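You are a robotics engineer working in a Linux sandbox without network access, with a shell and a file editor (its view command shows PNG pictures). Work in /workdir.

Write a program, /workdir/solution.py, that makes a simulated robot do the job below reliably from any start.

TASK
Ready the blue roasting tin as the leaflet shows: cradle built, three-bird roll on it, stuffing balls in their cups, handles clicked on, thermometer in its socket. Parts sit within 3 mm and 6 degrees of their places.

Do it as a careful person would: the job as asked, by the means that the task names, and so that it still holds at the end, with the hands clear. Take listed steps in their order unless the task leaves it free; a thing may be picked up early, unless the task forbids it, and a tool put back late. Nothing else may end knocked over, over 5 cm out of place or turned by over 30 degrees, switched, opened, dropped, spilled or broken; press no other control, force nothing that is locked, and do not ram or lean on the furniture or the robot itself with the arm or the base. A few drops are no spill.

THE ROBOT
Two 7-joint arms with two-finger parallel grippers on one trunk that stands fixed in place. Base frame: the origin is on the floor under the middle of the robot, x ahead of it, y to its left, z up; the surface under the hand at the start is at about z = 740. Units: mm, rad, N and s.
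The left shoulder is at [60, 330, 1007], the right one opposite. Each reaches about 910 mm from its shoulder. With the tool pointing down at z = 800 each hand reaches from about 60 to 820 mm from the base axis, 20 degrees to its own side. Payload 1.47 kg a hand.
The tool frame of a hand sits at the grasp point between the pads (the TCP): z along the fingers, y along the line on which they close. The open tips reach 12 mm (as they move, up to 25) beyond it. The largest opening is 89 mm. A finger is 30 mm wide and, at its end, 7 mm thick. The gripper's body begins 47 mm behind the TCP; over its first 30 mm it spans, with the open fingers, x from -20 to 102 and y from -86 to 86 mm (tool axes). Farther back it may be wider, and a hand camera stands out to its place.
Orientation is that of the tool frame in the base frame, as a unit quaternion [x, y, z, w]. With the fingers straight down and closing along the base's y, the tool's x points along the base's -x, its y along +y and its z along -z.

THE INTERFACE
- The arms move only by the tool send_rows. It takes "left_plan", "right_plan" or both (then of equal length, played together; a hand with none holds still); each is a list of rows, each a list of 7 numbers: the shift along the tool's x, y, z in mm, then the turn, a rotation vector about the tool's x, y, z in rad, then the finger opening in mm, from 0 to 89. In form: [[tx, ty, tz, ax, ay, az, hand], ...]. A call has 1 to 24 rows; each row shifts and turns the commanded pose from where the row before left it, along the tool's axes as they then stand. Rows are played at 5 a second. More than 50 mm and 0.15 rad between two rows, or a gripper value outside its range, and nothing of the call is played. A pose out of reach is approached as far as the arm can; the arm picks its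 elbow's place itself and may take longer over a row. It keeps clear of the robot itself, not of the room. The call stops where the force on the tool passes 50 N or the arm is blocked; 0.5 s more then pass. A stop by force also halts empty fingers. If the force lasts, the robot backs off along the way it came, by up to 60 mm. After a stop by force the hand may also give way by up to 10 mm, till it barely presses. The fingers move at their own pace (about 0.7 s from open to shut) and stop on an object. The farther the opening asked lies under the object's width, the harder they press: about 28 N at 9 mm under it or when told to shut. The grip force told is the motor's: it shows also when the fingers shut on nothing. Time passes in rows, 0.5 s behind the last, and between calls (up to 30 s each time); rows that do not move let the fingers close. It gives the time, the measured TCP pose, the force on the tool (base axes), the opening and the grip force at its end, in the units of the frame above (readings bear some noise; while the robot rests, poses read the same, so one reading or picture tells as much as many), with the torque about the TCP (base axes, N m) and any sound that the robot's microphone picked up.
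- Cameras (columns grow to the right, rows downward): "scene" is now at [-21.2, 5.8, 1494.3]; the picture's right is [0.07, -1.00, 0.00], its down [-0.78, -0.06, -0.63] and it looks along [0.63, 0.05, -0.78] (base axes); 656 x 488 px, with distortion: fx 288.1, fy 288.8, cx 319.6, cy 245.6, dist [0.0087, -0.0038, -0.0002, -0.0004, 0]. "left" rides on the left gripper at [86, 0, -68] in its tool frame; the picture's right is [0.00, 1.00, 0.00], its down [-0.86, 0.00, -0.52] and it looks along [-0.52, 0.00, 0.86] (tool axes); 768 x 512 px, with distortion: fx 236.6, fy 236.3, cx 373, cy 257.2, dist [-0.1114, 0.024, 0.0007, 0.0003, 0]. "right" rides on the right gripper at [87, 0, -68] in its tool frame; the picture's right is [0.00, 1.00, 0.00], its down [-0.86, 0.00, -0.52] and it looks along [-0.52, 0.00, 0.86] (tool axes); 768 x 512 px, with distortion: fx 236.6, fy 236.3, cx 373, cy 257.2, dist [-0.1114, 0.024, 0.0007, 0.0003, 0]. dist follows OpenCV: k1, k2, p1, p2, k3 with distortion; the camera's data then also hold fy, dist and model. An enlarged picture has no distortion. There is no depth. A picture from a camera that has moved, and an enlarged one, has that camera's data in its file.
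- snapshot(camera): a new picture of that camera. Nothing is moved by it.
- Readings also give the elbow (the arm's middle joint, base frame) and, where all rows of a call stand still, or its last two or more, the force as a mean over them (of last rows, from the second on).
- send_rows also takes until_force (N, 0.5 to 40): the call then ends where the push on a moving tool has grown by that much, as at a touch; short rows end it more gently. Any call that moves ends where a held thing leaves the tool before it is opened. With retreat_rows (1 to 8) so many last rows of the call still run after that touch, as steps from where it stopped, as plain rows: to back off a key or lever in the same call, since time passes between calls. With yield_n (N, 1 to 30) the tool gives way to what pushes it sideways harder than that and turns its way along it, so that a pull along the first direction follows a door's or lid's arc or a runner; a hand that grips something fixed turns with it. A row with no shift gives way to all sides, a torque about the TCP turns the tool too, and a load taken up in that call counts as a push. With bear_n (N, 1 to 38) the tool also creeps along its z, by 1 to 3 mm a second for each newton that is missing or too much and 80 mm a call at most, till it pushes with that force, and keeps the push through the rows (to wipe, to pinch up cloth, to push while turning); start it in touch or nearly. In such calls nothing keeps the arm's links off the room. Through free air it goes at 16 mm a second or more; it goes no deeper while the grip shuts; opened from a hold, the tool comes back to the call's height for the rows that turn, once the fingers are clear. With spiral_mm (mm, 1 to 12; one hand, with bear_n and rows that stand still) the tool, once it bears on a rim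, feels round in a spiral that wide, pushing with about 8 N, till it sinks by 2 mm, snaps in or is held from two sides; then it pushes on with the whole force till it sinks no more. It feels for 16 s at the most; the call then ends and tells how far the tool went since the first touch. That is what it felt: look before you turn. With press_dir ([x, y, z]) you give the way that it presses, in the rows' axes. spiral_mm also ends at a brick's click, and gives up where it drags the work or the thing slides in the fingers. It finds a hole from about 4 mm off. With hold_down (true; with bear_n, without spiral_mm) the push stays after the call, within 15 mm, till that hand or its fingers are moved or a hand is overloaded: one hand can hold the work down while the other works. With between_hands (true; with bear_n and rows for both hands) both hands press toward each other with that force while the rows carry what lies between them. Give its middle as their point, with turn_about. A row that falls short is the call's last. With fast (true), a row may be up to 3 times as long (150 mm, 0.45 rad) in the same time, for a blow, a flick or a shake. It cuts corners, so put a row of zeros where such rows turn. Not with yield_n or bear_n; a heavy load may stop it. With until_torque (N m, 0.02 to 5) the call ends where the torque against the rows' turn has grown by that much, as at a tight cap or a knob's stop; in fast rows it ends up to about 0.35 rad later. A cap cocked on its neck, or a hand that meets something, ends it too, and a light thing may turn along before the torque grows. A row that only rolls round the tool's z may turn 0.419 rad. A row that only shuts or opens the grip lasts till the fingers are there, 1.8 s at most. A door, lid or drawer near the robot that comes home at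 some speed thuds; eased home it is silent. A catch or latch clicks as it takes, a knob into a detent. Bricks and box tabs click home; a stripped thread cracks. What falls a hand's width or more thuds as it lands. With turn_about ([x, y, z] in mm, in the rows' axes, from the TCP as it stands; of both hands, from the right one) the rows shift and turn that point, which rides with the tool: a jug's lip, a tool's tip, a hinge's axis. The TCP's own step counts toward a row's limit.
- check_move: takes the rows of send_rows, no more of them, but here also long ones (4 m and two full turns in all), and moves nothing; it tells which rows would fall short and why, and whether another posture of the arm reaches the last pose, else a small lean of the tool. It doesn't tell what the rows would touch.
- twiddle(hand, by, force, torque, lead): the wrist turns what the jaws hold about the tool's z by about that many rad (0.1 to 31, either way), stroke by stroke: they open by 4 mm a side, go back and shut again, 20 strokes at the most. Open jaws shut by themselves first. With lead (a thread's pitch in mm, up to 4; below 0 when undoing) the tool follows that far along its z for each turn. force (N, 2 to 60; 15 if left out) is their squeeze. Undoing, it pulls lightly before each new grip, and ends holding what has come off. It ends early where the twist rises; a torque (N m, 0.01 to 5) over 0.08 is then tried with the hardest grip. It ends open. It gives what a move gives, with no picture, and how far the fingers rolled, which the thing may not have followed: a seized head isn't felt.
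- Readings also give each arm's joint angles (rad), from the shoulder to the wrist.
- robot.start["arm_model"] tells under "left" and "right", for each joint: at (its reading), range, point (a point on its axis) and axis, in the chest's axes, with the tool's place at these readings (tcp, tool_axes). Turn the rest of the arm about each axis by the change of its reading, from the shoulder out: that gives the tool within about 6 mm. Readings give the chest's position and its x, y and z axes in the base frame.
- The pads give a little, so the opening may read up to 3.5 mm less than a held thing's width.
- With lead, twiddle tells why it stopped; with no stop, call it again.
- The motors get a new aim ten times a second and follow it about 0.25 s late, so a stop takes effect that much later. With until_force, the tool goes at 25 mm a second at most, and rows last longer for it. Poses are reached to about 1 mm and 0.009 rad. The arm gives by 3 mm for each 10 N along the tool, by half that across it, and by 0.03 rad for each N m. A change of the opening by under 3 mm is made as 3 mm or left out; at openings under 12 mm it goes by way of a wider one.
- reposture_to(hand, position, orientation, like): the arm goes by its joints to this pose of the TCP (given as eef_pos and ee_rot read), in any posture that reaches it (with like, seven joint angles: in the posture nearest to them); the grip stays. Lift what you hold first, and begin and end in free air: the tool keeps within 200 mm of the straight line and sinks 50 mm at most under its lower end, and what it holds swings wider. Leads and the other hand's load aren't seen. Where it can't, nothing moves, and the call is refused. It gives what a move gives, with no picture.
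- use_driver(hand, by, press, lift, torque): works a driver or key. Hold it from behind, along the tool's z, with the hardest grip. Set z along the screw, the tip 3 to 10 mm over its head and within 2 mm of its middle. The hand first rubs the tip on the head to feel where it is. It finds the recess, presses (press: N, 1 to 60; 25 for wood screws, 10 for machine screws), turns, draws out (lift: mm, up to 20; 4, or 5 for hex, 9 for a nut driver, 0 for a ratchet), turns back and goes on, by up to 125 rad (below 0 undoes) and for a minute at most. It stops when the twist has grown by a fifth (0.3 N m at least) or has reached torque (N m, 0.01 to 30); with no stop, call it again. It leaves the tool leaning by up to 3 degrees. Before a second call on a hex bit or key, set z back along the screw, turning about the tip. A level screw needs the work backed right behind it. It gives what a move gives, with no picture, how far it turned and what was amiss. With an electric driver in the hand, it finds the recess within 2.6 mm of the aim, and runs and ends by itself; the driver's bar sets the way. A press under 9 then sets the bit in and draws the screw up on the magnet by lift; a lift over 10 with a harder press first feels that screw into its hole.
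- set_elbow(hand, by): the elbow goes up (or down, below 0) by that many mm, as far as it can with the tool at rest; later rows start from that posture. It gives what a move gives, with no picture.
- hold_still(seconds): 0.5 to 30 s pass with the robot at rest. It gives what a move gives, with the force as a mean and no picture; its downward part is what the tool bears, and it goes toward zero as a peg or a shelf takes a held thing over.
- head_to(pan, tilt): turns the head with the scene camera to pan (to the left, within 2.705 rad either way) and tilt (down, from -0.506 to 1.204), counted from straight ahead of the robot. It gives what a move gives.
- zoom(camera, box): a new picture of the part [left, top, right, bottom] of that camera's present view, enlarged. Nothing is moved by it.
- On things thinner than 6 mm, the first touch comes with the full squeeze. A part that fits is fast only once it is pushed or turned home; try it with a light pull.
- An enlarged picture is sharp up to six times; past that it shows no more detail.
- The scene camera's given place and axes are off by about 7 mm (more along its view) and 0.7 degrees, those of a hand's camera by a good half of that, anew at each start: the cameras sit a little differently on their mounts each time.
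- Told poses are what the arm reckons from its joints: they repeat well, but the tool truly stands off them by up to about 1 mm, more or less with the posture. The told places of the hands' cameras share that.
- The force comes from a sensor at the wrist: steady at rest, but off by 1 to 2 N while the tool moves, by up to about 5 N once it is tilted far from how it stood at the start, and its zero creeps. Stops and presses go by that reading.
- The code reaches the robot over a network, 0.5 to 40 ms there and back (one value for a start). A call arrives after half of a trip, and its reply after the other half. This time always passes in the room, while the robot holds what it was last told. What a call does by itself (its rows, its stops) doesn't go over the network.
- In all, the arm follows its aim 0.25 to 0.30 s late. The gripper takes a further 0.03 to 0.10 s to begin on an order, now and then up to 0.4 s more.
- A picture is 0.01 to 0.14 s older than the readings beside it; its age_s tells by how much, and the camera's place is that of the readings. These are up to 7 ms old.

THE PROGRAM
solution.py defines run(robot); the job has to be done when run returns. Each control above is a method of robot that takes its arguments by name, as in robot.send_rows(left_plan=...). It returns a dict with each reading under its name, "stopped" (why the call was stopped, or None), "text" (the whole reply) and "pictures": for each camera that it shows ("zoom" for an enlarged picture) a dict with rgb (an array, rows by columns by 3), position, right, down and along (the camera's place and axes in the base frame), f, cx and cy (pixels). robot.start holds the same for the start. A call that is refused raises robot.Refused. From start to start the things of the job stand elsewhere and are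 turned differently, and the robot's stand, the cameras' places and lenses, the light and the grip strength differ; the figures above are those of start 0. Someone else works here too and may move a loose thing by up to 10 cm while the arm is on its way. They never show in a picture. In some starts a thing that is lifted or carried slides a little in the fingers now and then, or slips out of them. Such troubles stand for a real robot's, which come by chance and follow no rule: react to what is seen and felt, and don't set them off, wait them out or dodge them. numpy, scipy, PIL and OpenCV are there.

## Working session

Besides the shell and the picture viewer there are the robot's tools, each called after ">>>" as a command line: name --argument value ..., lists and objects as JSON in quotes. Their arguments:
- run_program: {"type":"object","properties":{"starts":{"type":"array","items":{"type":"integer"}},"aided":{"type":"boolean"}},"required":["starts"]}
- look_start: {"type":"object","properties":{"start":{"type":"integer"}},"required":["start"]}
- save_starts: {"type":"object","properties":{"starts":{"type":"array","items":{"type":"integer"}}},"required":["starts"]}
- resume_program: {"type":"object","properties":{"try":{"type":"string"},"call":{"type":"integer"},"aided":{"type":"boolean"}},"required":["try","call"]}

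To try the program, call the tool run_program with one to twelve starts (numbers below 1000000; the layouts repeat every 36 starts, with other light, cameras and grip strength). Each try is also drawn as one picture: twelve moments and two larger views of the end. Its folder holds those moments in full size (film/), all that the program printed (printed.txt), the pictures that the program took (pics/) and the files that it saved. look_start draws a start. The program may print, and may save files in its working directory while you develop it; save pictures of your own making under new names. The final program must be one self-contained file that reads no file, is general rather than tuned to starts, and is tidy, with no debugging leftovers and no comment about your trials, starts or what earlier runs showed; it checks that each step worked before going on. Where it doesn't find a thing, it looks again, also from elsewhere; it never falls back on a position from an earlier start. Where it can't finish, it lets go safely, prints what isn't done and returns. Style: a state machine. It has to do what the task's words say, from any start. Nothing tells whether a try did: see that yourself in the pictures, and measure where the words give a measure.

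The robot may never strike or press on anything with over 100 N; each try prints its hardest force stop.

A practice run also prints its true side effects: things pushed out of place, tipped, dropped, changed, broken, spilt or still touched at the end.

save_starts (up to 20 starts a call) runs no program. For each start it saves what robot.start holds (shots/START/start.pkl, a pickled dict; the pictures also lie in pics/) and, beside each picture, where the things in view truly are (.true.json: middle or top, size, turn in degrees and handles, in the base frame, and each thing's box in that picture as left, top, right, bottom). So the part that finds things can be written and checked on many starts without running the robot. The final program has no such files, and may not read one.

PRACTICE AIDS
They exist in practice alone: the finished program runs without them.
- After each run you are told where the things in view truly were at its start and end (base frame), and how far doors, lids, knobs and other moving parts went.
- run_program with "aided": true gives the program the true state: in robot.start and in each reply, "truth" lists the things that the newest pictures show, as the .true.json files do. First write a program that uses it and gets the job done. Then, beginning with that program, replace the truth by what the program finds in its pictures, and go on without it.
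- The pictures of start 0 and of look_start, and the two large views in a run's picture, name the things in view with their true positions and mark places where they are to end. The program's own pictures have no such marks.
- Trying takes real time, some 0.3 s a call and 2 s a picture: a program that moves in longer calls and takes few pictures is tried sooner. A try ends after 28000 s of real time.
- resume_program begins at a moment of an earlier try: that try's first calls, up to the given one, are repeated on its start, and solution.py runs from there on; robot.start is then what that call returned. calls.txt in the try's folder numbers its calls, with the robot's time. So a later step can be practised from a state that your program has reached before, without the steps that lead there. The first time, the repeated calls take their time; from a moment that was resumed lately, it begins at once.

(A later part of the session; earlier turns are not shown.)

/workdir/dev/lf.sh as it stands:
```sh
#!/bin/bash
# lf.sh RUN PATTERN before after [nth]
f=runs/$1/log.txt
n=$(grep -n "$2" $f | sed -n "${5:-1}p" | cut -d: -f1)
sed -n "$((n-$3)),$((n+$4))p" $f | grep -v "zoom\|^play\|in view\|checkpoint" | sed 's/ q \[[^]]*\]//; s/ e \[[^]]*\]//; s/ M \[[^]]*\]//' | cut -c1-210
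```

```bash
cd /workdir && cat src/80_job.py
```

```text
# ---------------------------------------------------------------- the job

PATIENCE, TOLERANCE = 8, 2.1
ROUND_THE_TIN = [(0, 0), (-240, 130), (-240, -130), (0, 280), (0, -280), (170, 130), (170, -130), (-240, 360), (-240, -360)]
PROBES = [(0.0, 0.0)] + [radius * turn(Z, angle)[:2, 0] for radius, step in ((1.6, 60), (3.1, 36))
                         for angle in range(0, 360, step)]


class State(Enum):
    START = auto()
    CALIBRATE = auto()
    SURVEY = auto()
    SEARCH = auto()
    CONFIRM = auto()
    CHOOSE = auto()
    AIM = auto()
    DRAG = auto()
    GRASP = auto()
    LIFT = auto()
    CARRY = auto()
    SEAT = auto()
    RELEASE = auto()
    CLICK = auto()
    CHECK = auto()
    INSPECT = auto()
    RECOVER = auto()
    FINISH = auto()
    DONE = auto()


def round_about(thing, margin):
    """Points that frame a thing in a picture."""
    skin = thing.kind.shape.skin
    return carry(thing.pose, list(itertools.product(*zip(skin.min(0) - margin, skin.max(0) + margin))))


def squared_up(T):
    """The pose (tool frame) of a part, once the pads have pressed its sides flat against them."""
    normal = T[:3, np.abs(T[1, :3]).argmax()]
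    out = twist([0, 0, 0, *np.degrees(np.cross(normal * np.sign(normal[1]), Y))]) @ T
    out[:3, 3] = T[:3, 3]
    return out


class Job:
    """The state machine. Each state is a method that returns the next state; a Setback leads to RECOVER.

    setbacks, and shifts of parts on the table, are counted since the last part went in. seen is the held part's pose as
    the hand's camera last had it. leads are spots near which a missing part may be, and suspects may be such parts."""

    def __init__(self, robot):
        self.robot = robot
        self.hands = [Hand(robot, "left"), Hand(robot, "right")]
        self.scene = Camera(robot, "scene")
        self.world = World(tuple(self.hands))
        self.move = self.seen = self.trouble = None
        self.calibrated, self.setbacks, self.shifts = False, 0, 0
        self.inspections, self.leads, self.suspects = [], [], []

    def run(self, state=State.START):
        while state is not State.DONE:
            log("==", state.name); checkpoint(self, state)  #dev
            try:
                state = getattr(self, state.name.lower())()
            except Exception as setback:
                if not isinstance(setback, Setback): import traceback; traceback.print_exc()  #dev
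                log("SETBACK", setback); print("setback in", state.name, setback)  #dev
                self.trouble, state = setback, State.FINISH if state is State.RECOVER else State.RECOVER

    # ------------------------------------------------------------ moving and looking

    @property
    def hand(self):
        return self.hands[0]

    def use(self, hand):
        """Makes this the working hand, with the other one out of the way."""
        if hand is not self.hand:
            self.park()
            self.world.move_tin(self.world.tin.pose @ inverse(self.hand.bias) @ hand.bias)
            self.hands.reverse()

    def swing(self, goal):
        if not self.hand.swing_to(goal):
            raise Setback("the arm was stopped on its way")

    def park(self):
        if not self.hand.parked:
            self.travel(self.hand.gate)
            self.swing(self.hand.rest)
            self.hand.parked = True

    def travel(self, goal):
        """Takes the working hand to goal on a clear path."""
        hand, held, clutter = self.hand, self.world.held, self.world.clutter()
        if hand.parked:
            hand.parked = False
            self.swing(hand.gate)
        if goal is hand.aim:
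            return
        legs = plan_path(hand, goal, clutter, carry(held.pose, held.kind.shape.skin[::2]) if held else None)
        if legs is None:
            raise Setback("there is no clear way for the arm")
        for stretch in stretches(legs, 50 if clutter.round_arm(hand.side, goal) > 45 else 25):
            hand.raise_elbow(min(clutter.round_arm(hand.side, T) for leg in stretch for T in leg))
            if not hand.follow(stretch, 160 if held else 220):
                raise Setback("the arm was stopped on its way")
        hand.raise_elbow(clutter.round_arm(hand.side, goal))

    def overview(self):
        self.park()
        pose, pictures = camera_pose(self.scene.lens), []
        for xs, ys in itertools.product(((150, 530), (530, 930)), ((-520, -140), (-140, 240), (240, 640))):
            pictures.append(self.scene.picture(pose, list(itertools.product(xs, ys, (TABLE, TABLE + 40)))))
        return Overview(from_above(pictures, (120, -560), (1000, 700)))

    def beside(self, hover, step):
        """A free pose about step (tool axes) from hover, on either side; hover itself if there is none."""
        hand, clutter = self.hand, self.world.clutter()
        poses = (raised(hover, up) @ shift(*np.multiply(step, share)) for up in (0, 20) for share in (1, -1, 0.6, -0.6))
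        return next((T for T in poses if strain(hand.side, T) < 9 and clutter.round(hand.side, T, hand.opening) > 12),
                    hover)

    def look(self, points, *poses):
        pictures = []
        for T in poses:
            self.travel(T)
            pictures.append(self.hand.picture(points))
        return pictures

    def find_tin_in(self, picture, span):
        T = self.world.fit([picture], self.world.tin, span)
        if T is None:
            raise Setback("the tin isn't where it was")
        return T

    def sight_tin(self, pictures):
        """Blends these pictures into what is known of the tin's pose (if it has moved, they alone count).

        The cameras' poses are then shifted to match, so that the pictures measure against the tin."""
        world = self.world
        T = world.fit(pictures, world.tin, [6, 6, 1, 0.2, 0.2, 2])
        if T is None or support(pictures, TIN.shape, T) < 0.45:
            raise Setback("the tin isn't where it was")
        change = untwist(inverse(world.tin.pose) @ T)
        world.sightings = 1 if np.linalg.norm(change[:2]) > 4 or abs(change[5]) > 1.2 else world.sightings + 1
        world.move_tin(world.tin.pose @ twist(change * max(1 / world.sightings, 0.4)))
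        for picture in pictures:
            picture.pose = world.tin.pose @ inverse(T) @ picture.pose

    # ------------------------------------------------------------ states: getting to know the table

    def start(self):
        for hand in self.hands:
            hand.parked = hand.parked or (hand.swing_to(hand.gate) and hand.swing_to(hand.rest))
        view = self.overview()
        self.world.room.pose = self.world.find_room(view.picture, 170)
        self.world.find_leaflets(view)
        self.world.find_tin(view)
        return State.CALIBRATE

    def calibrate(self):
        """Corrects the mounts of all cameras by their views of the tin, and measures where the side wall stands."""
        world, tin, reckoned = self.world, self.world.tin, {}
        corner = carry(world.room.pose, [(-40, 40, 0), (-40, -400, 0), (550, 40, 0)])
        for hand in world.hands:
            self.use(hand)
            hand.opening, views = 89.0, []
            for distance, twist_by in ((280, 0), (240, 75), (240, -75)):
                T = viewpoint(hand, world.clutter(), tin.pose[:3, 3], distance, twist_by)
                if T is not None:
                    picture, = self.look(np.r_[round_about(tin, 25), carry(T, FINGERS.points)], T)
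                    slide = 18 if views else 48
                    views.append((picture, self.find_tin_in(picture, [slide, slide, 16, 0.7, 0.7, 3])))
                    world.move_tin(views[-1][1])
            if not views:
                raise Setback("the tin is out of reach")
            fingers = finger_views([picture for picture, _ in views])
            hand.camera.mount, off, tip = calibrate(
                (TIN.shape, [20, 20, 0, 0.2, 0.2, 3], [(picture, tin.pose, T) for picture, T in views]),
                (FINGERS, [0.3, 0.3, 0.3, 0, 0, 0], fingers))
            proofs = [support([picture], TIN.shape, tin.pose @ off) for picture, _ in views]
            proofs.append(np.mean([support([picture], FINGERS, tool @ tip) for picture, tool, _ in fingers]))
            log("mount", hand.name, untwist(hand.camera.mount), pv(tin.pose @ off), "tip", tip[:3, 3], np.round(proofs, 2))  #dev
            if min(proofs) < 0.45 or np.linalg.norm(tip[:3, 3]) > 5:
                raise Setback("the views of the tin and of the fingers don't agree")
            world.move_tin(tin.pose @ off)
            hand.move_tip(tip)
            reckoned[hand] = tin.pose
            if hand.side > 0:
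                world.room.pose = world.find_room(*self.look(corner, hand.gate), 45)
        for hand in world.hands:
            hand.bias = inverse(tin.pose) @ reckoned[hand]
        self.park()
        of_tin, of_room = (self.scene.picture(camera_pose(self.scene.lens), points) for points in (round_about(tin, 50), corner))
        self.scene.mount, *_ = calibrate(
            (TIN.shape, [0.3, 0.3, 0.3, 0.05, 0.05, 0.1], [(of_tin, tin.pose, self.find_tin_in(of_tin, [48, 48, 0, 0, 0, 3]))]),
            (ROOM.shape, [1, 1, 0.3, 0, 0, 0.1], [(of_room, world.room.pose, world.find_room(of_room, 45))]))
        log("mount scene", untwist(self.scene.mount))  #dev
        self.calibrated, world.sightings = True, 1
        return State.SURVEY

    def survey(self):
        world, view = self.world, self.overview()
        world.find_leaflets(view)
        world.find_tin(view)
        world.forget_absent(view)
        self.suspects += world.find_parts(view)
        self.leads += list(world.tin.pose[:2, 3] + ROUND_THE_TIN)
        return State.CARRY if world.held else State.CHOOSE

    def look_round(self, point, distance, frame):
        """Pictures of the points in frame, from several sides of point, with the handiest hand; none if it is out of reach."""
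        for hand in sorted(self.hands, key=lambda hand: np.linalg.norm(point - shoulder(hand.side)) - 150 * (hand is self.hand)):
            twists = np.array([65, 0, -65]) + (0, 0, 25, -25)[self.setbacks % 4]
            poses = [viewpoint(hand, self.world.clutter(), point, distance, twist_by) for twist_by in twists]
            poses = [T for T in poses if T is not None]
            if len(poses) > 1:
                self.use(hand)
                hand.opening = 89.0
                return self.look(frame, *poses)
        return []

    @property
    def certainty(self):
        """The proof at which a part that was missing counts as found."""
        return 0.52 - 0.02 * self.setbacks

    def search(self):
        """Looks at the table round the next lead, for all that is missing or has shifted."""
        world, point = self.world, np.r_[self.leads.pop(0)[:2], TABLE]
        pictures = self.look_round(point, 290, point + list(itertools.product((-170, 170), (-170, 170), [0])))
        if pictures:
            log("searching", point, [p.number for p in pictures]); _SEARCHES.append((_plain(self, {}, self.robot), point, [(p.number, p.pose, p.tool, p.fingers) for p in pictures])); pickle.dump(_SEARCHES, open("searches.pkl", "wb"))  #dev
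            world.take_stock(pictures)
            for kind in PARTS:
                self.suspects += world.find_strays(pictures, kind, point, 190, self.certainty + 0.08)
        return State.CHOOSE

    def confirm(self):
        """Takes a close look at what may be a missing part."""
        thing = self.suspects.pop(0)
        point = thing.pose[:3, 3]
        pictures = self.look_round(point, 230, round_about(thing, 35)) if self.world.missing(thing.kind) else []
        if pictures:
            log("searching", point, [p.number for p in pictures], "close", thing.kind.name); _SEARCHES.append((_plain(self, {}, self.robot), point, [(p.number, p.pose, p.tool, p.fingers) for p in pictures])); pickle.dump(_SEARCHES, open("searches.pkl", "wb"))  #dev
            self.world.find_strays(pictures, thing.kind, point, 35, self.certainty)
        return State.CHOOSE

    def choose(self):
        world = self.world
        if self.suspects:
            return State.CONFIRM
        if self.leads and any(map(world.missing, PARTS)):
            return State.SEARCH
        world.adopt()
        place, self.leads = world.due(), []
        stage = place and place.kind
        if stage in (ROLL, HANDLE, None) and stage not in self.inspections:
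            self.inspections.append(stage)
            return State.INSPECT
        if not place:
            return State.FINISH
        things = [thing for thing in world.loose if thing.kind is place.kind]
        if world.missing(place.kind) and not (things and self.setbacks > 1):
            raise Setback(f"a {place.kind.name} is not in sight")
        if self.shifts > PATIENCE:
            raise Setback(f"shifting the {place.kind.name} doesn't bring it within reach")
        astray = [thing for thing in things if world.in_tin(thing.pose[:3, 3])]
        self.move = plan_step(world, self.hands, astray or things, place) or plan_step(world, self.hands, things, place)
        if not self.move:
            self.lose_sight_of((astray or things)[0], "can't be brought to its place")
        log("move", self.move.hand.name, place.kind.name, pv(self.move.pick), "->", pv(self.move.put), self.move.place is not None)  #dev
        return State.AIM

    # ------------------------------------------------------------ states: taking a part

    def lose_sight_of(self, thing, why="isn't where it was"):
        self.world.loose.remove(thing)
        self.world.doubts.append(thing)
        self.leads.append(thing.pose[:3, 3])
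        raise Setback(f"the {thing.kind.name} {why}")

    def aim(self):
        world, thing, hover = self.world, self.move.thing, backed(self.move.pick)
        self.use(self.move.hand)
        self.hand.opening = self.move.opening
        pictures = self.look(round_about(thing, 22), self.beside(hover, thing.kind.sidestep), hover)
        spans = level_span(thing.pose, 10, 6, 3, 1), level_span(thing.pose, 6, 4, 6, 8)
        T = world.fit(pictures, thing, *spans, moves=thing.kind.alike)
        if T is None:
            self.lose_sight_of(thing)
        thing.pose = T
        planned, self.move = self.move, plan_step(world, [self.hand], [thing], world.due())
        if not self.move or (planned.grip and not self.move.grip):
            self.shifts += 1
            return State.CHOOSE
        return State.GRASP if self.move.grip else State.DRAG

    def approach(self):
        """Brings the open fingers to the move's pick pose, with a last look at the part on the way."""
        hand, move, thing = self.hand, self.move, self.move.thing
        hand.opening = move.opening
        if max(apart(hand.aim, backed(move.pick))) > 8:
            self.travel(backed(move.pick))
        hand.go(backed(move.pick, 32))
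        pictures = [hand.picture(round_about(thing, 15))]
        if self.world.share_shown(pictures, thing) > 0.35:
            T = self.world.fit(pictures, thing, level_span(thing.pose, 8, 5))
< truncated lines 310-318 >
...ve = self.hand, self.move
        self.approach()
        for _ in range(6):
            if not hand.feel(raised(move.put, hand.aim[2, 3] - move.put[2, 3]), 25, 14):
                break
        hand.go(backed(hand.aim))
        self.world.loose.remove(move.thing)
        self.leads.append(move.put[:3, 3])
        self.shifts += 1
        return State.SURVEY

    def grasp(self):
        world, hand, move, kind = self.world, self.hand, self.move, self.move.thing.kind
        self.approach()
        if move.grip.sink and not hand.stopped:
            hand.feel(backed(move.pick, -move.grip.sink), 3, 1.5)
        if kind.squeeze:
            hand.pinch(move.grip.width - kind.bite, kind.squeeze)
        else:
            hand.open_to(move.grip.width - kind.bite)
        if not self.gripping():
            hand.open_to(move.opening)
            hand.go(backed(move.pick))
            raise Setback(f"the fingers missed the {kind.name}")
        world.loose.remove(move.thing)
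        world.held = held = Thing(kind, inverse(hand.pose) @ move.pick @ inverse(move.grip.pose))
        log("held", untwist(held.pose @ move.grip.pose))  #dev
        held.pose[1, 3] = inverse(move.grip.pose)[1, 3] if kind is FRAME else 0.0
        if kind in (FRAME, HANDLE) or move.grip.rough:
            held.pose = squared_up(held.pose)
        if kind is not BALL:
            self.seen = self.fit_held(self.picture_held(), held.pose, (2.5, 1.5, 2.5), (0.7, 1.5, 0.7))
        return State.LIFT

    def gripping(self):
        """Whether the fingers bear on the part. A light squeeze is noisy and lags behind a slip, so it is then read again."""
        hand = self.hand
        if hand.squeeze < 0.5 or hand.slipped:
            hand.play([hand.aim])
        return 2.5 < hand.gap < self.move.grip.width + 3 and hand.squeeze >= 0.5

    def picture_held(self):
        held = self.world.held
        return self.hand.picture(round_about(Thing(held.kind, self.hand.pose @ held.pose), 10))

    def fit_held(self, picture, pose, slides, turns):
        """The held part's pose in the tool frame as the picture has it, within slides and turns (tool axes) of pose."""
        kind, axes = self.world.held.kind, np.abs(pose[:3, :3].T).round(1)
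        T = self.world.fit([picture], Thing(kind.squashed or kind, picture.tool @ pose), np.r_[axes @ slides, axes @ turns])
        if T is not None: log("  in hand", untwist(inverse(picture.tool) @ T @ self.move.grip.pose))  #dev
        return pose if T is None else inverse(picture.tool) @ T

    def has_slid(self):
        """Whether the held part has moved in the fingers since it was last seen; if so, its pose is corrected."""
        held = self.world.held
        if not self.gripping():
            raise Setback(f"the {held.kind.name} has slipped out of the fingers")
        if held.kind is BALL:
            return False
        picture, shape = self.picture_held(), (held.kind.squashed or held.kind).shape
        poses = [self.seen, self.fit_held(picture, self.seen, (5, 0, 5), (0, 5, 0)),
                 self.fit_held(picture, self.seen, (15, 0, 15), (0, 25, 0))]
        proofs = [support([picture], shape, picture.tool @ pose) for pose in poses]
        log("  slid?", np.round(proofs, 2))  #dev
        if max(proofs) < 0.3 and self.move.place:
            raise Setback(f"the {held.kind.name} isn't where it was in the fingers")
        now = poses[np.argmax(proofs - np.array([0, 0.08, 0.13]))]
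        if now is self.seen:
            return False
        log("SLID", untwist(now @ inverse(self.seen))); print("slid", held.kind.name, untwist(now @ inverse(self.seen)).round(1))  #dev
        held.pose, self.seen = now @ inverse(self.seen) @ held.pose, now
        return True

    def lift(self):
        """Lifts the part. One that is caught, or is slipping but still held, is set down again to be taken afresh."""
        hand, held, low = self.hand, self.world.held, self.hand.aim
        if hand.go(raised(low, 50), 60):
            self.has_slid()
            return State.CARRY
        if not self.gripping():
            raise Setback(f"the {held.kind.name} didn't come up")
        print("put back", held.kind.name); log("PUT BACK")  #dev
        hand.feel(low, 15, 2.5)
        held.pose, self.move.place = inverse(hand.pose) @ self.move.thing.pose, None
        return State.RELEASE

    # ------------------------------------------------------------ states: putting it in its place

    def goal_aside(self):
        """Where to lay the held part down on the table, or None. Fingers that reach under it let go of it a little higher."""
        world, move, held = self.world, self.move, self.world.held
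        hanging = self.hand.aim @ held.pose
        hanging[:3, 3] = 0, 0, -(held.kind.shape.skin @ hanging[2, :3]).min()
        others = (rest_spots(world, held, lay) for lay in (*held.kind.lays, hanging))
        for spots in itertools.chain([move.stopover], others):
            goals = [raised(T @ twin, by) for T in spots for twin in held.kind.twins for by in (0, 2.5, 5, 9)]
            goal = plan_put(world, self.hand, move.grip.width, goals) if goals else None
            if goal is not None:
                return goal
        return None

    def carry(self):
        world, hand, move, held = self.world, self.hand, self.move, self.world.held
        seat = None if move.grip.rough else plan_put(world, hand, move.grip.width, seats(world, world.due()))
        if seat is None and move.place:
            hand.failures.append(move.put)
        aside = self.goal_aside() if seat is None or self.setbacks % 3 == 2 else None
        goal, move.place = (seat, world.due()) if aside is None else (aside, None)
        if goal is None:
            raise Setback(f"there is nowhere to put the {held.kind.name}")
        move.put = goal @ inverse(held.pose)
        self.travel(raised(move.put, 50))
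        if move.place:
            on_tin = inverse(world.tin.pose) @ goal
            self.sight_tin([hand.picture(round_about(world.tin, 10))])
            goal = world.tin.pose @ on_tin
            if held.kind is HANDLE:
                goal = self.over_pegs(goal)
        if self.has_slid():
            return State.CARRY
        move.put = goal @ inverse(held.pose)
        return State.SEAT

    def over_pegs(self, goal):
        """A handle's goal, set over the pegs of its frame as they stand: a frame can lean in its slot."""
        world, hover = self.world, self.hand.aim
        frame = min((part for part in world.placed if part.kind is FRAME), key=lambda part: apart(part.pose, goal)[0])
        pictures = self.look(round_about(frame, 8), self.beside(hover, (0, 45, 0)), self.beside(hover, (0, -45, 0)))
        self.travel(hover)
        T = world.fit(pictures, frame, [2, 2, 2, 0.3, 3, 0.6])
        if T is None:
            raise Setback("a frame isn't in its slot")
        return flat(*carry(T, (0, 0, 87))[:2], goal[2, 3], yaw_of(goal) + wrap(yaw_of(T) - yaw_of(frame.pose)))

    def seat(self):
        hand, move, kind = self.hand, self.move, self.world.held.kind
        if not move.place:
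            hand.feel(raised(move.put, 7), 25, 4)
        elif kind is FRAME:
            self.tip_in()
        elif kind in (HANDLE, THERMOMETER):
            self.enter(raised(move.put, move.place.entry + 3), 9)
        elif kind is BALL:
            if self.enter(raised(move.put, 24), 19):
                hand.feel(raised(move.put, 5), 3, 2)
        else:
            hand.settle(raised(move.put, move.place.entry + 4))
        if not (move.place and kind is HANDLE):
            hand.feel(raised(hand.aim, move.put[2, 3] - hand.aim[2, 3] - 2.5), *{BALL: (3, 2), ROLL: (3, 3)}.get(kind, (5, 5)))
        height = hand.pose[2, 3] - move.put[2, 3]
        log("seat height", height, "error", hand.pose[:2, 3] - move.put[:2, 3])  #dev
        if not self.gripping():
            raise Setback(f"the {kind.name} has slipped out of the fingers")
        if move.place and height > (4 if kind is FRAME else 7):
            raise Setback(f"the {kind.name} doesn't go down into its place")
        if move.place and kind is THERMOMETER:
            deeper = (raised(move.put, -depth) for depth in (18, 12, 6))
            hand.feel(next((T for T in deeper if self.world.clutter().round_hand(T, hand.gap + 6) > 1.5), hand.aim), 8, 4)
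        return State.RELEASE

    def enter(self, above, depth):
        """Lowers the held part from above by depth; where it is stopped, tries again to the side. True if it had to."""
        hand = self.hand
        for probe in PROBES:
            hand.settle(shift(*probe) @ above)
            if not hand.feel(raised(hand.aim, -depth), 3, 5):
                log("entered at", probe)  #dev
                return any(probe)
            hand.go(raised(hand.aim, above[2, 3] - hand.aim[2, 3]), 30)
            if not self.gripping():
                break
        raise Setback(f"the {self.world.held.kind.name} doesn't find its way in")

    def tip_in(self):
        """Enters a frame in its slot: one corner first, along to the slot's end, and then the other corner."""
        hand, held = self.hand, self.world.held
        frame = self.move.put @ held.pose
        end = -np.sign(frame[:3, 1] @ (frame[:3, 3] - shoulder(hand.side)))

        def tool(inset, height, tilt):
            corner = shift(0, end * 57.8)
            return frame @ corner @ shift(0, -end * inset, height) @ turn(X, -end * tilt) @ inverse(held.pose @ corner)

        self.enter(tool(2.5, 23, 3.5), 8.5)
        correction = shift(*(hand.aim[:3, 3] - tool(2.5, 14.5, 3.5)[:3, 3]))
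        hand.feel(correction @ tool(-1.5, 14.5, 3.5), 3, 2.5)
        correction = shift(*(hand.aim[:3, 3] - tool(0, 14.5, 3.5)[:3, 3]))
        hand.feel(correction @ tool(0, 14.5, 0), 6, 6)
        log("tipped in", correction[:3, 3], hand.pose[2, 3] - self.move.put[2, 3])  #dev

    def release(self):
        world, hand, move = self.world, self.hand, self.move
        move.thing.pose, world.held = hand.pose @ world.held.pose, None
        world.loose.append(move.thing)
        hand.open_to(move.grip.width + move.thing.kind.slack)
        hand.go(backed(hand.aim, 25), 40)
        hand.go(backed(hand.aim, 45))
        if move.place:
            return State.CLICK if move.thing.kind is HANDLE else State.CHECK
        if move.thing.kind is HANDLE:
            move.thing.pose = flat(*move.thing.pose[:2, 3], TABLE, yaw_of(move.thing.pose)) @ FACE_UP
        self.shifts += 1
        self.setbacks += self.setbacks % 3 == 2
        return State.CHOOSE

    def click(self):
        """Presses a handle home with the shut fingers: at its middle, and if need be toward each end."""
        hand, hover, handle = self.hand, self.hand.aim, self.move.thing
        lowest = carry(hover, (-13 * np.clip(10 * hover[2, 0], -1, 1), 0, fingertips(0)))
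        hand.open_to(0)
        for along in (0, 35, -35):
            above = shift(*(carry(handle.pose, (along, 0, 12)) - lowest)) @ hover
            hand.go(above)
            clicked = hand.feel(raised(above, -14), 5, 4) and (hand.snapped or hand.press(32))
            log("click", clicked, hand.pose[2, 3] - above[2, 3])  #dev
            hand.go(above, 40)
            if clicked:
                break
        hand.opening = self.move.opening
        hand.go(hover)
        handle.pose = raised(handle.pose, -self.move.place.drop)
        if not clicked:
            raise Setback("the handle doesn't click on")
        return State.CHECK

    def check(self):
        hover, place = self.hand.aim, self.move.place
        self.world.install(self.move.thing, place)
        pictures = self.look(round_about(self.world.tin, 10), hover, self.beside(hover, place.kind.sidestep))
        self.sight_tin(pictures)
        if not self.world.verify(pictures, place, TOLERANCE + 0.2 * self.setbacks):
            self.leads.append(self.world.tin.pose[:3, 3])
            raise Setback(f"the {place.kind.name} doesn't sit right")
        self.setbacks = self.shifts = 0
        return State.CHOOSE

    def inspect(self):
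        """Another look at the uppermost parts, which only lie in their places and could have been shifted since."""
        world, hand = self.world, self.hand
        poses = (viewpoint(hand, world.clutter(), carry(world.tin.pose, (x, 0, 20)), 250) for x in (-50, 50))
        pictures = self.look(round_about(world.tin, 10), *(T for T in poses if T is not None))
        if pictures:
            self.sight_tin(pictures)
            bare = any(thing.kind is ROLL and not world.in_tin(thing.pose[:3, 3]) for thing in world.loose)
            topped = any(part.kind is HANDLE for part in world.placed)
            world.verify_shown(pictures, (FRAME, ROD) if bare else (ROLL, BALL), 4.2 if topped else 3.0)
            self.leads.append(world.tin.pose[:3, 3])
        return State.CHOOSE

    # ------------------------------------------------------------ states: trouble, and the end

    def recover(self):
        world, hand, slipping = self.world, self.hand, self.hand.slipped
        self.setbacks += 1
        if self.move:
            self.move.hand.failures += [self.move.put] if world.held else [self.move.pick]
        if not hand.parked and hand.aim[2, 3] < TABLE + 150:
            hand.feel(within_reach(hand.side, raised(hand.aim, 40)), 25, 15)
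        dropped = world.held and not self.gripping()
        if dropped:
            print("LOST", world.held.kind.name, hand.pose[:3, 3].round(), _CALLS[0]); log("LOST", world.held.kind.name)  #dev
            world.held, self.leads = None, [hand.pose[:3, 3]]
        if self.setbacks > PATIENCE:
            return State.FINISH
        if not self.calibrated:
            return State.START
        if dropped:
            return State.INSPECT
        if world.held and slipping:
            return State.CARRY
        return State.CHOOSE if self.leads and not world.held else State.SURVEY

    def finish(self):
        world, hand = self.world, self.hand
        if world.held:
            with suppress(Exception):
                goal = self.goal_aside()
                self.travel(tool_pose((*free_spots(world)[0], 900), 0) if goal is None
                            else raised(goal @ inverse(world.held.pose), 30))
            with suppress(Exception):
                if not hand.parked:
                    hand.feel(raised(hand.aim, TABLE - carry(hand.aim, world.held.skin)[:, 2].min()), 15, 4)
                    hand.open_to(self.move.opening)
                    hand.go(backed(hand.aim))
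                    world.held = None
        with suppress(Exception):
            self.park()
        undone = Counter(place.kind.name for place in world.places if not place.part)
        if undone:
            print(f"Stopped because {self.trouble}. Not in place:", ", ".join(f"{n} x {name}" for name, n in undone.items()))
        return State.DONE


def run(robot):
    Job(robot).run()
```

```bash
cd /workdir && cat runs/098_start204/printed.txt | cut -c1-200; dev/lf.sh 098_start204 "thermometer doesn't sit right" 75 30
```

```text
slid rod [ 3.5  0.  -0.1  0.  -3.2  0. ]
setback in CHECK the rod doesn't sit right
slid rod [ 3.1  0.   0.8  0.  -2.5  0. ]
slid roll [-0.2  0.   9.4  0.   0.3 -0. ]
setback in CHECK the thermometer doesn't sit right
setback in CHOOSE a thermometer is not in sight
setback in CHOOSE the thermometer can't be brought to its place
setback in CHOOSE the thermometer can't be brought to its place
setback in CHOOSE the thermometer can't be brought to its place
setback in CHOOSE the thermometer can't be brought to its place
setback in CHOOSE the thermometer can't be brought to its place
setback in CHOOSE the thermometer can't be brought to its place
setback in CHOOSE the thermometer can't be brought to its place
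Stopped because the thermometer can't be brought to its place. Not in place: 1 x thermometer
    r t 1268.4 [616.71  17.73 851.32] F [-0.7  0.2  1.2] gap 38.4 21.8  
    r t 1269.3 [617.6   16.83 851.32] F [-0.6  0.4  1.3] gap 38.4 21.8  
    r t 1270.2 [617.5   18.03 852.02] F [-0.4  0.4  1. ] gap 38.4 22.3  
    r t 1271.2 [617.4   17.93 851.72] F [-0.5  0.5  1. ] gap 38.4 22.1  
    r t 1274.0 [618.    18.63 848.92] F [-0.4  0.7  2.2] gap 38.4 22.3 stopped in row 12 (right hand): the force on the tool changed by as much as was asked; the 
    r t 1275.0 [616.8   18.43 851.92] F [-0.5  0.5  1.1] gap 38.4 22.3  
    r t 1275.9 [615.5   19.33 851.62] F [-0.5  0.5  1.2] gap 38.4 22.6  
    r t 1276.9 [615.6   19.23 851.62] F [-0.6  0.6  1.2] gap 38.4 22.1  
    r t 1277.8 [616.    18.13 851.82] F [-0.5  0.5  1.2] gap 38.4 21.9  
    r t 1278.7 [615.7   19.43 851.52] F [-0.6  0.5  1.2] gap 38.4 22.2  
    r t 1279.7 [615.7   19.33 851.62] F [-0.6  0.5  1.3] gap 38.4 22.6  
    r t 1282.9 [616.71  19.73 848.72] F [-0.8  0.6  2.3] gap 38.4 22.6 stopped in row 13 (right hand): the force on the tool changed by as much as was asked; the 
    r t 1283.8 [616.5   19.43 852.02] F [-0.6  0.5  1.2] gap 38.4 22.2  
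    r t 1284.8 [614.4   19.03 851.82] F [-0.3  0.5  1.4] gap 38.4 22.2  
    r t 1285.7 [613.4   18.73 852.02] F [-0.5  0.5  1.3] gap 38.4 21.9  
    r t 1286.7 [613.3   18.73 852.02] F [-0.5  0.4  1.3] gap 38.4 22.4  
    r t 1287.6 [614.2   19.03 851.42] F [-0.4  0.5  1.2] gap 38.4 21.7  
    r t 1288.5 [614.2   19.03 851.52] F [-0.5  0.5  1.3] gap 38.4 22.6  
    r t 1291.7 [614.8   19.62 848.92] F [-0.4  0.5  2.3] gap 38.4 22.1 stopped in row 13 (right hand): the force on the tool changed by as much as was asked; the 
    r t 1292.6 [614.3   19.63 851.82] F [-0.5  0.5  1.2] gap 38.4 22.0  
    r t 1293.6 [612.4   17.83 851.72] F [-0.5  0.4  1.3] gap 38.4 22.2  
    r t 1296.7 [612.9   18.72 849.12] F [-0.4  0.5  2.2] gap 38.4 22.5 stopped in row 13 (right hand): the force on the tool changed by as much as was asked; the 
    r t 1297.6 [612.7   18.52 851.52] F [-0.6  0.3  1.3] gap 38.4 21.8  
    r t 1298.6 [611.5   16.72 851.32] F [-0.7  0.4  1.2] gap 38.4 22.1  
    r t 1299.5 [611.8   16.12 852.12] F [-0.7  0.5  1.2] gap 38.4 22.3  
    r t 1303.3 [611.31  16.53 842.02] F [-0.7 -0.3  1.7] gap 38.4 22.1  
entered at [-3.1  0. ]
    r t 1305.5 [611.    17.32 839.02] F [-0.4  0.9  1.9] gap 38.4 22.3 stopped in row 8 (right hand): the force on the tool changed by as much as was asked; the  
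seat height 4.11 error [-3.88  1.42]
    r t 1306.5 [611.1   17.32 839.02] F [-1.3  0.6  2. ] gap 38.4 22.5 stopped in row 3 (right hand): the force on the tool changed by as much as was asked; the  
== RELEASE
    r t 1307.5 [611.3   16.12 838.92] F [-0.6  0.4  1.7] gap 44.4 0.1  
    r t 1309.2 [611.5    1.92 859.32] F [-0.5  0.5  1.6] gap 44.4 0.1  
    r t 1311.0 [612.   -24.68 895.42] F [-0.6  0.5  1.5] gap 44.4 0.1  
== CHECK
    r t 1312.8 [657.3  -24.78 895.72] F [-0.6  0.4  1.7] gap 44.4 0.0  
  fit tin (614.6 163.8 739.1 yaw -90.3 z 0.001 0.006 1.000) moved [-3.6  -0.21 -0.9  -0.03 -0.34 -0.29] proof 0.81
  fit thermometer (612.3 27.2 807.6 yaw -90.1 z 0.000 0.000 1.000) moved [ 5.18 -2.23  0.    0.    0.    0.  ] proof 0.25
  fit thermometer (609.6 26.8 806.0 yaw -90.1 z 0.004 0.004 1.000) moved [ 5.54 -4.89 -1.6  -0.21 -0.2  -0.  ] proof 0.25
placed thermometer None
SETBACK the thermometer doesn't sit right
== RECOVER
== CHOOSE
== SEARCH
    r t 1316.3 [566.66 168.63 931.87] F [-0.4  0.1  1.2] gap 88.8 0.0  
    r t 1318.8 [559.44 136.7  947.46] F [-0.3  0.2  1.1] gap 88.8 0.1  
    r t 1321.2 [552.57 104.4  962.73] F [-0.3  0.2  1.1] gap 88.8 0.2  
    r t 1323.6 [584.25 106.91 946.45] F [-0.3  0.1  1.1] gap 88.8 0.1  
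    r t 1326.0 [615.24 109.94 931.52] F [-0.3  0.   1.1] gap 88.8 0.1  
searching [614.73 161.64 740.  ] [205, 206, 207]
strays thermometer [('(515.4 321.0 786.2 yaw 89.2 z 0.044 0.792 0.609)', 0.38), ('(507.0 320.8 779.5 yaw 89.9 z 0.023 0.955 0.297)', 0.27)]
== CHOOSE
== CONFIRM
    r t 1350.1 [ 520.47 -200.31 1099.93] F [-0.3  0.2  1. ] gap 88.8 0.1  
    r t 1352.5 [ 259.47 -449.91 1170.13] F [-0.1  0.3  1. ] gap 88.8 0.0  
    l t 1355.0 [ 519.59  200.97 1100.43] F [ 0.3  0.  -0.3] gap 28.1 0.1  
    l t 1358.0 [ 520.65  266.47 1012.43] F [ 0.2  0.2 -0.1] gap 88.8 0.1  
```

```bash
cd /workdir && ls runs/098_start204/film | head -20; ls runs/098_start204/*.png runs/098*.png 2>/dev/null | head
```

```text
00_0s.png
01_46s.png
02_127s.png
03_183s.png
04_288s.png
05_446s.png
06_686s.png
07_905s.png
08_1115s.png
09_1303s.png
10_1661s.png
11_1948s.png
runs/098_start204/film.png
```

View /workdir/runs/098_start204/film.png

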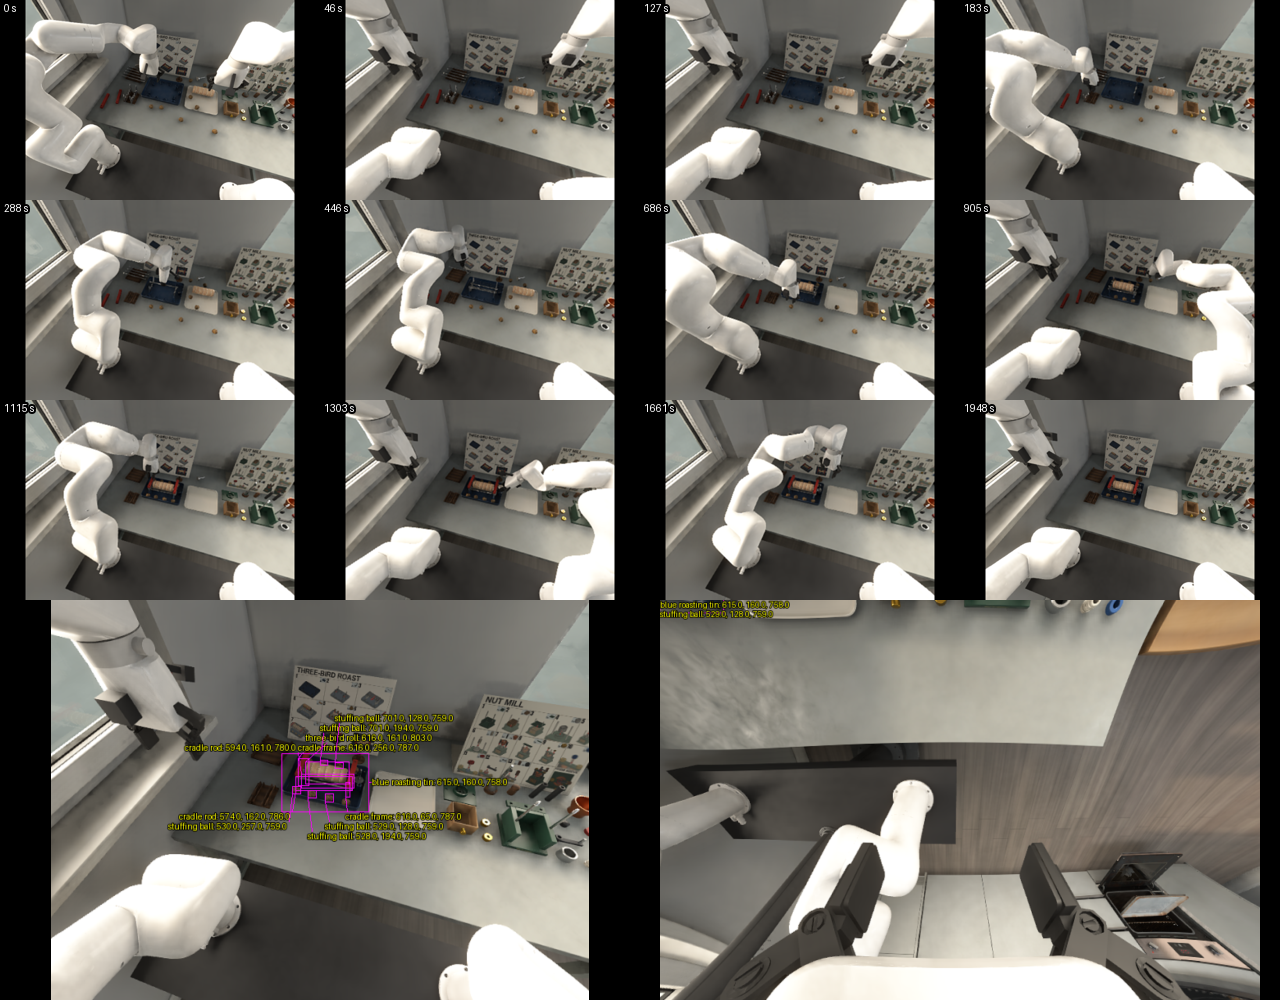

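```bash
cd /workdir && dev/lf.sh 098_start204 "entered at \[-3.1  0. \]" 150 0 | head -90
```

```text
    r t 1209.3 [615.01  16.33 852.12] F [-1.   0.5  1.1] gap 38.4 22.4  
    r t 1210.2 [616.41  15.53 852.02] F [-0.9  0.4  1.2] gap 38.4 22.4  
    r t 1211.2 [616.31  15.63 852.12] F [-0.9  0.5  1.1] gap 38.4 21.9  
    r t 1212.1 [617.01  17.03 851.92] F [-0.9  0.4  1.2] gap 38.4 22.0  
    r t 1213.0 [616.31  15.83 851.82] F [-0.8  0.5  1.3] gap 38.4 21.9  
    r t 1215.9 [616.91  16.12 849.52] F [-0.6  0.8  2.3] gap 38.4 22.4 stopped in row 12 (right hand): the force on the tool changed by as much as was asked; the 
    r t 1216.8 [616.01  15.93 851.12] F [-0.8  0.5  1.2] gap 38.4 22.2  
    r t 1217.8 [615.71  17.83 851.02] F [-0.8  0.5  1.3] gap 38.4 21.9  
    r t 1218.7 [615.71  17.63 851.02] F [-0.9  0.5  1.4] gap 38.4 22.5  
    r t 1219.6 [615.81  16.63 851.82] F [-0.9  0.5  1.3] gap 38.4 21.9  
    r t 1220.6 [615.61  17.73 851.72] F [-0.8  0.4  1.3] gap 38.4 22.0  
    r t 1221.5 [615.91  16.83 851.32] F [-0.9  0.6  1.4] gap 38.4 22.1  
    r t 1224.2 [616.21  18.02 849.12] F [-0.6  0.8  2.4] gap 38.4 22.3 stopped in row 11 (right hand): the force on the tool changed by as much as was asked; the 
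    r t 1225.2 [616.    17.53 851.42] F [-0.7  0.5  1.2] gap 38.4 22.2  
    r t 1226.1 [613.6   16.93 851.32] F [-0.6  0.5  1.3] gap 38.4 21.4  
    r t 1227.1 [614.6   17.43 851.22] F [-0.8  0.6  1.3] gap 38.4 22.3  
    r t 1228.0 [614.6   17.43 851.22] F [-0.8  0.5  1.3] gap 38.4 22.1  
    r t 1228.9 [613.7   16.83 852.32] F [-0.8  0.4  1.3] gap 38.4 22.5  
    r t 1229.9 [613.7   16.83 852.32] F [-0.7  0.3  1.3] gap 38.4 21.9  
    r t 1232.6 [614.31  18.52 849.12] F [-0.6  0.8  2.2] gap 38.4 22.2 stopped in row 11 (right hand): the force on the tool changed by as much as was asked; the 
    r t 1233.6 [614.2   18.03 851.52] F [-0.8  0.5  1.2] gap 38.4 22.3  
    r t 1234.5 [613.6   15.83 851.52] F [-0.9  0.5  1.4] gap 38.4 22.1  
    r t 1235.5 [613.7   15.83 851.52] F [-0.8  0.5  1.3] gap 38.4 22.2  
    r t 1236.4 [612.5   15.73 851.42] F [-0.8  0.3  1.3] gap 38.4 21.7  
    r t 1237.3 [613.3   16.03 851.22] F [-0.8  0.4  1.3] gap 38.4 22.2  
    r t 1240.4 [613.81  17.33 849.12] F [-0.8  0.5  2.3] gap 38.4 22.1 stopped in row 12 (right hand): the force on the tool changed by as much as was asked; the 
    r t 1241.3 [613.9   16.23 851.52] F [-0.9  0.2  1.2] gap 38.4 22.1  
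    r t 1242.3 [614.21  14.13 851.42] F [-1.   0.4  1.3] gap 38.4 21.8  
    r t 1243.2 [614.1   15.23 851.42] F [-0.9  0.4  1.2] gap 38.4 22.3  
    r t 1244.1 [614.5   14.03 852.32] F [-0.7  0.6  1.4] gap 38.4 22.5  
    r t 1245.1 [613.    14.73 852.02] F [-0.6  0.5  1.2] gap 38.4 22.3  
    r t 1246.0 [614.2   14.93 851.72] F [-0.7  0.4  1.4] gap 38.4 22.5  
    r t 1248.7 [614.3   15.33 849.22] F [-0.6  0.6  2.2] gap 38.4 22.7 stopped in row 11 (right hand): the force on the tool changed by as much as was asked; the 
    r t 1249.7 [614.6   14.43 851.72] F [-0.7  0.4  1.2] gap 38.4 22.1  
    r t 1250.6 [615.6   14.83 851.72] F [-0.7  0.3  1.2] gap 38.4 21.9  
    r t 1251.5 [615.5   14.83 851.72] F [-0.7  0.3  1.2] gap 38.4 22.4  
    r t 1252.5 [616.1   14.03 851.52] F [-0.6  0.3  1.3] gap 38.4 22.2  
    r t 1253.4 [615.5   15.03 851.42] F [-0.7  0.3  1.1] gap 38.4 22.1  
    r t 1254.4 [615.5   14.93 851.42] F [-0.8  0.3  1.2] gap 38.4 22.4  
    r t 1257.0 [615.6   14.93 849.32] F [-0.8  0.5  2.2] gap 38.4 22.3 stopped in row 11 (right hand): the force on the tool changed by as much as was asked; the 
    r t 1258.0 [615.7   14.73 851.92] F [-0.8  0.5  1.1] gap 38.4 22.2  
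    r t 1258.9 [618.2   16.53 851.62] F [-0.6  0.5  1.2] gap 38.4 21.8  
    r t 1259.8 [618.1   16.53 851.62] F [-0.6  0.4  1.1] gap 38.4 22.4  
    r t 1260.8 [617.4   15.23 851.62] F [-0.6  0.7  1.2] gap 38.4 21.9  
    r t 1261.7 [618.4   15.53 851.32] F [-0.7  0.5  1.2] gap 38.4 22.4  
    r t 1262.7 [618.1   16.63 851.42] F [-0.6  0.5  1.2] gap 38.4 21.9  
    r t 1265.4 [618.4   17.13 849.12] F [-0.5  0.6  2.1] gap 38.4 22.0 stopped in row 11 (right hand): the force on the tool changed by as much as was asked; the 
    r t 1266.4 [618.3   16.13 851.62] F [-0.7  0.4  1.2] gap 38.4 22.1  
    r t 1267.3 [617.7   18.23 851.22] F [-0.6  0.5  1.1] gap 38.4 22.2  
    r t 1268.4 [616.71  17.73 851.32] F [-0.7  0.2  1.2] gap 38.4 21.8  
    r t 1269.3 [617.6   16.83 851.32] F [-0.6  0.4  1.3] gap 38.4 21.8  
    r t 1270.2 [617.5   18.03 852.02] F [-0.4  0.4  1. ] gap 38.4 22.3  
    r t 1271.2 [617.4   17.93 851.72] F [-0.5  0.5  1. ] gap 38.4 22.1  
    r t 1274.0 [618.    18.63 848.92] F [-0.4  0.7  2.2] gap 38.4 22.3 stopped in row 12 (right hand): the force on the tool changed by as much as was asked; the 
    r t 1275.0 [616.8   18.43 851.92] F [-0.5  0.5  1.1] gap 38.4 22.3  
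    r t 1275.9 [615.5   19.33 851.62] F [-0.5  0.5  1.2] gap 38.4 22.6  
    r t 1276.9 [615.6   19.23 851.62] F [-0.6  0.6  1.2] gap 38.4 22.1  
    r t 1277.8 [616.    18.13 851.82] F [-0.5  0.5  1.2] gap 38.4 21.9  
    r t 1278.7 [615.7   19.43 851.52] F [-0.6  0.5  1.2] gap 38.4 22.2  
    r t 1279.7 [615.7   19.33 851.62] F [-0.6  0.5  1.3] gap 38.4 22.6  
    r t 1282.9 [616.71  19.73 848.72] F [-0.8  0.6  2.3] gap 38.4 22.6 stopped in row 13 (right hand): the force on the tool changed by as much as was asked; the 
    r t 1283.8 [616.5   19.43 852.02] F [-0.6  0.5  1.2] gap 38.4 22.2  
    r t 1284.8 [614.4   19.03 851.82] F [-0.3  0.5  1.4] gap 38.4 22.2  
    r t 1285.7 [613.4   18.73 852.02] F [-0.5  0.5  1.3] gap 38.4 21.9  
    r t 1286.7 [613.3   18.73 852.02] F [-0.5  0.4  1.3] gap 38.4 22.4  
    r t 1287.6 [614.2   19.03 851.42] F [-0.4  0.5  1.2] gap 38.4 21.7  
    r t 1288.5 [614.2   19.03 851.52] F [-0.5  0.5  1.3] gap 38.4 22.6  
    r t 1291.7 [614.8   19.62 848.92] F [-0.4  0.5  2.3] gap 38.4 22.1 stopped in row 13 (right hand): the force on the tool changed by as much as was asked; the 
    r t 1292.6 [614.3   19.63 851.82] F [-0.5  0.5  1.2] gap 38.4 22.0  
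    r t 1293.6 [612.4   17.83 851.72] F [-0.5  0.4  1.3] gap 38.4 22.2  
    r t 1296.7 [612.9   18.72 849.12] F [-0.4  0.5  2.2] gap 38.4 22.5 stopped in row 13 (right hand): the force on the tool changed by as much as was asked; the 
    r t 1297.6 [612.7   18.52 851.52] F [-0.6  0.3  1.3] gap 38.4 21.8  
    r t 1298.6 [611.5   16.72 851.32] F [-0.7  0.4  1.2] gap 38.4 22.1  
    r t 1299.5 [611.8   16.12 852.12] F [-0.7  0.5  1.2] gap 38.4 22.3  
    r t 1303.3 [611.31  16.53 842.02] F [-0.7 -0.3  1.7] gap 38.4 22.1  
entered at [-3.1  0. ]
```

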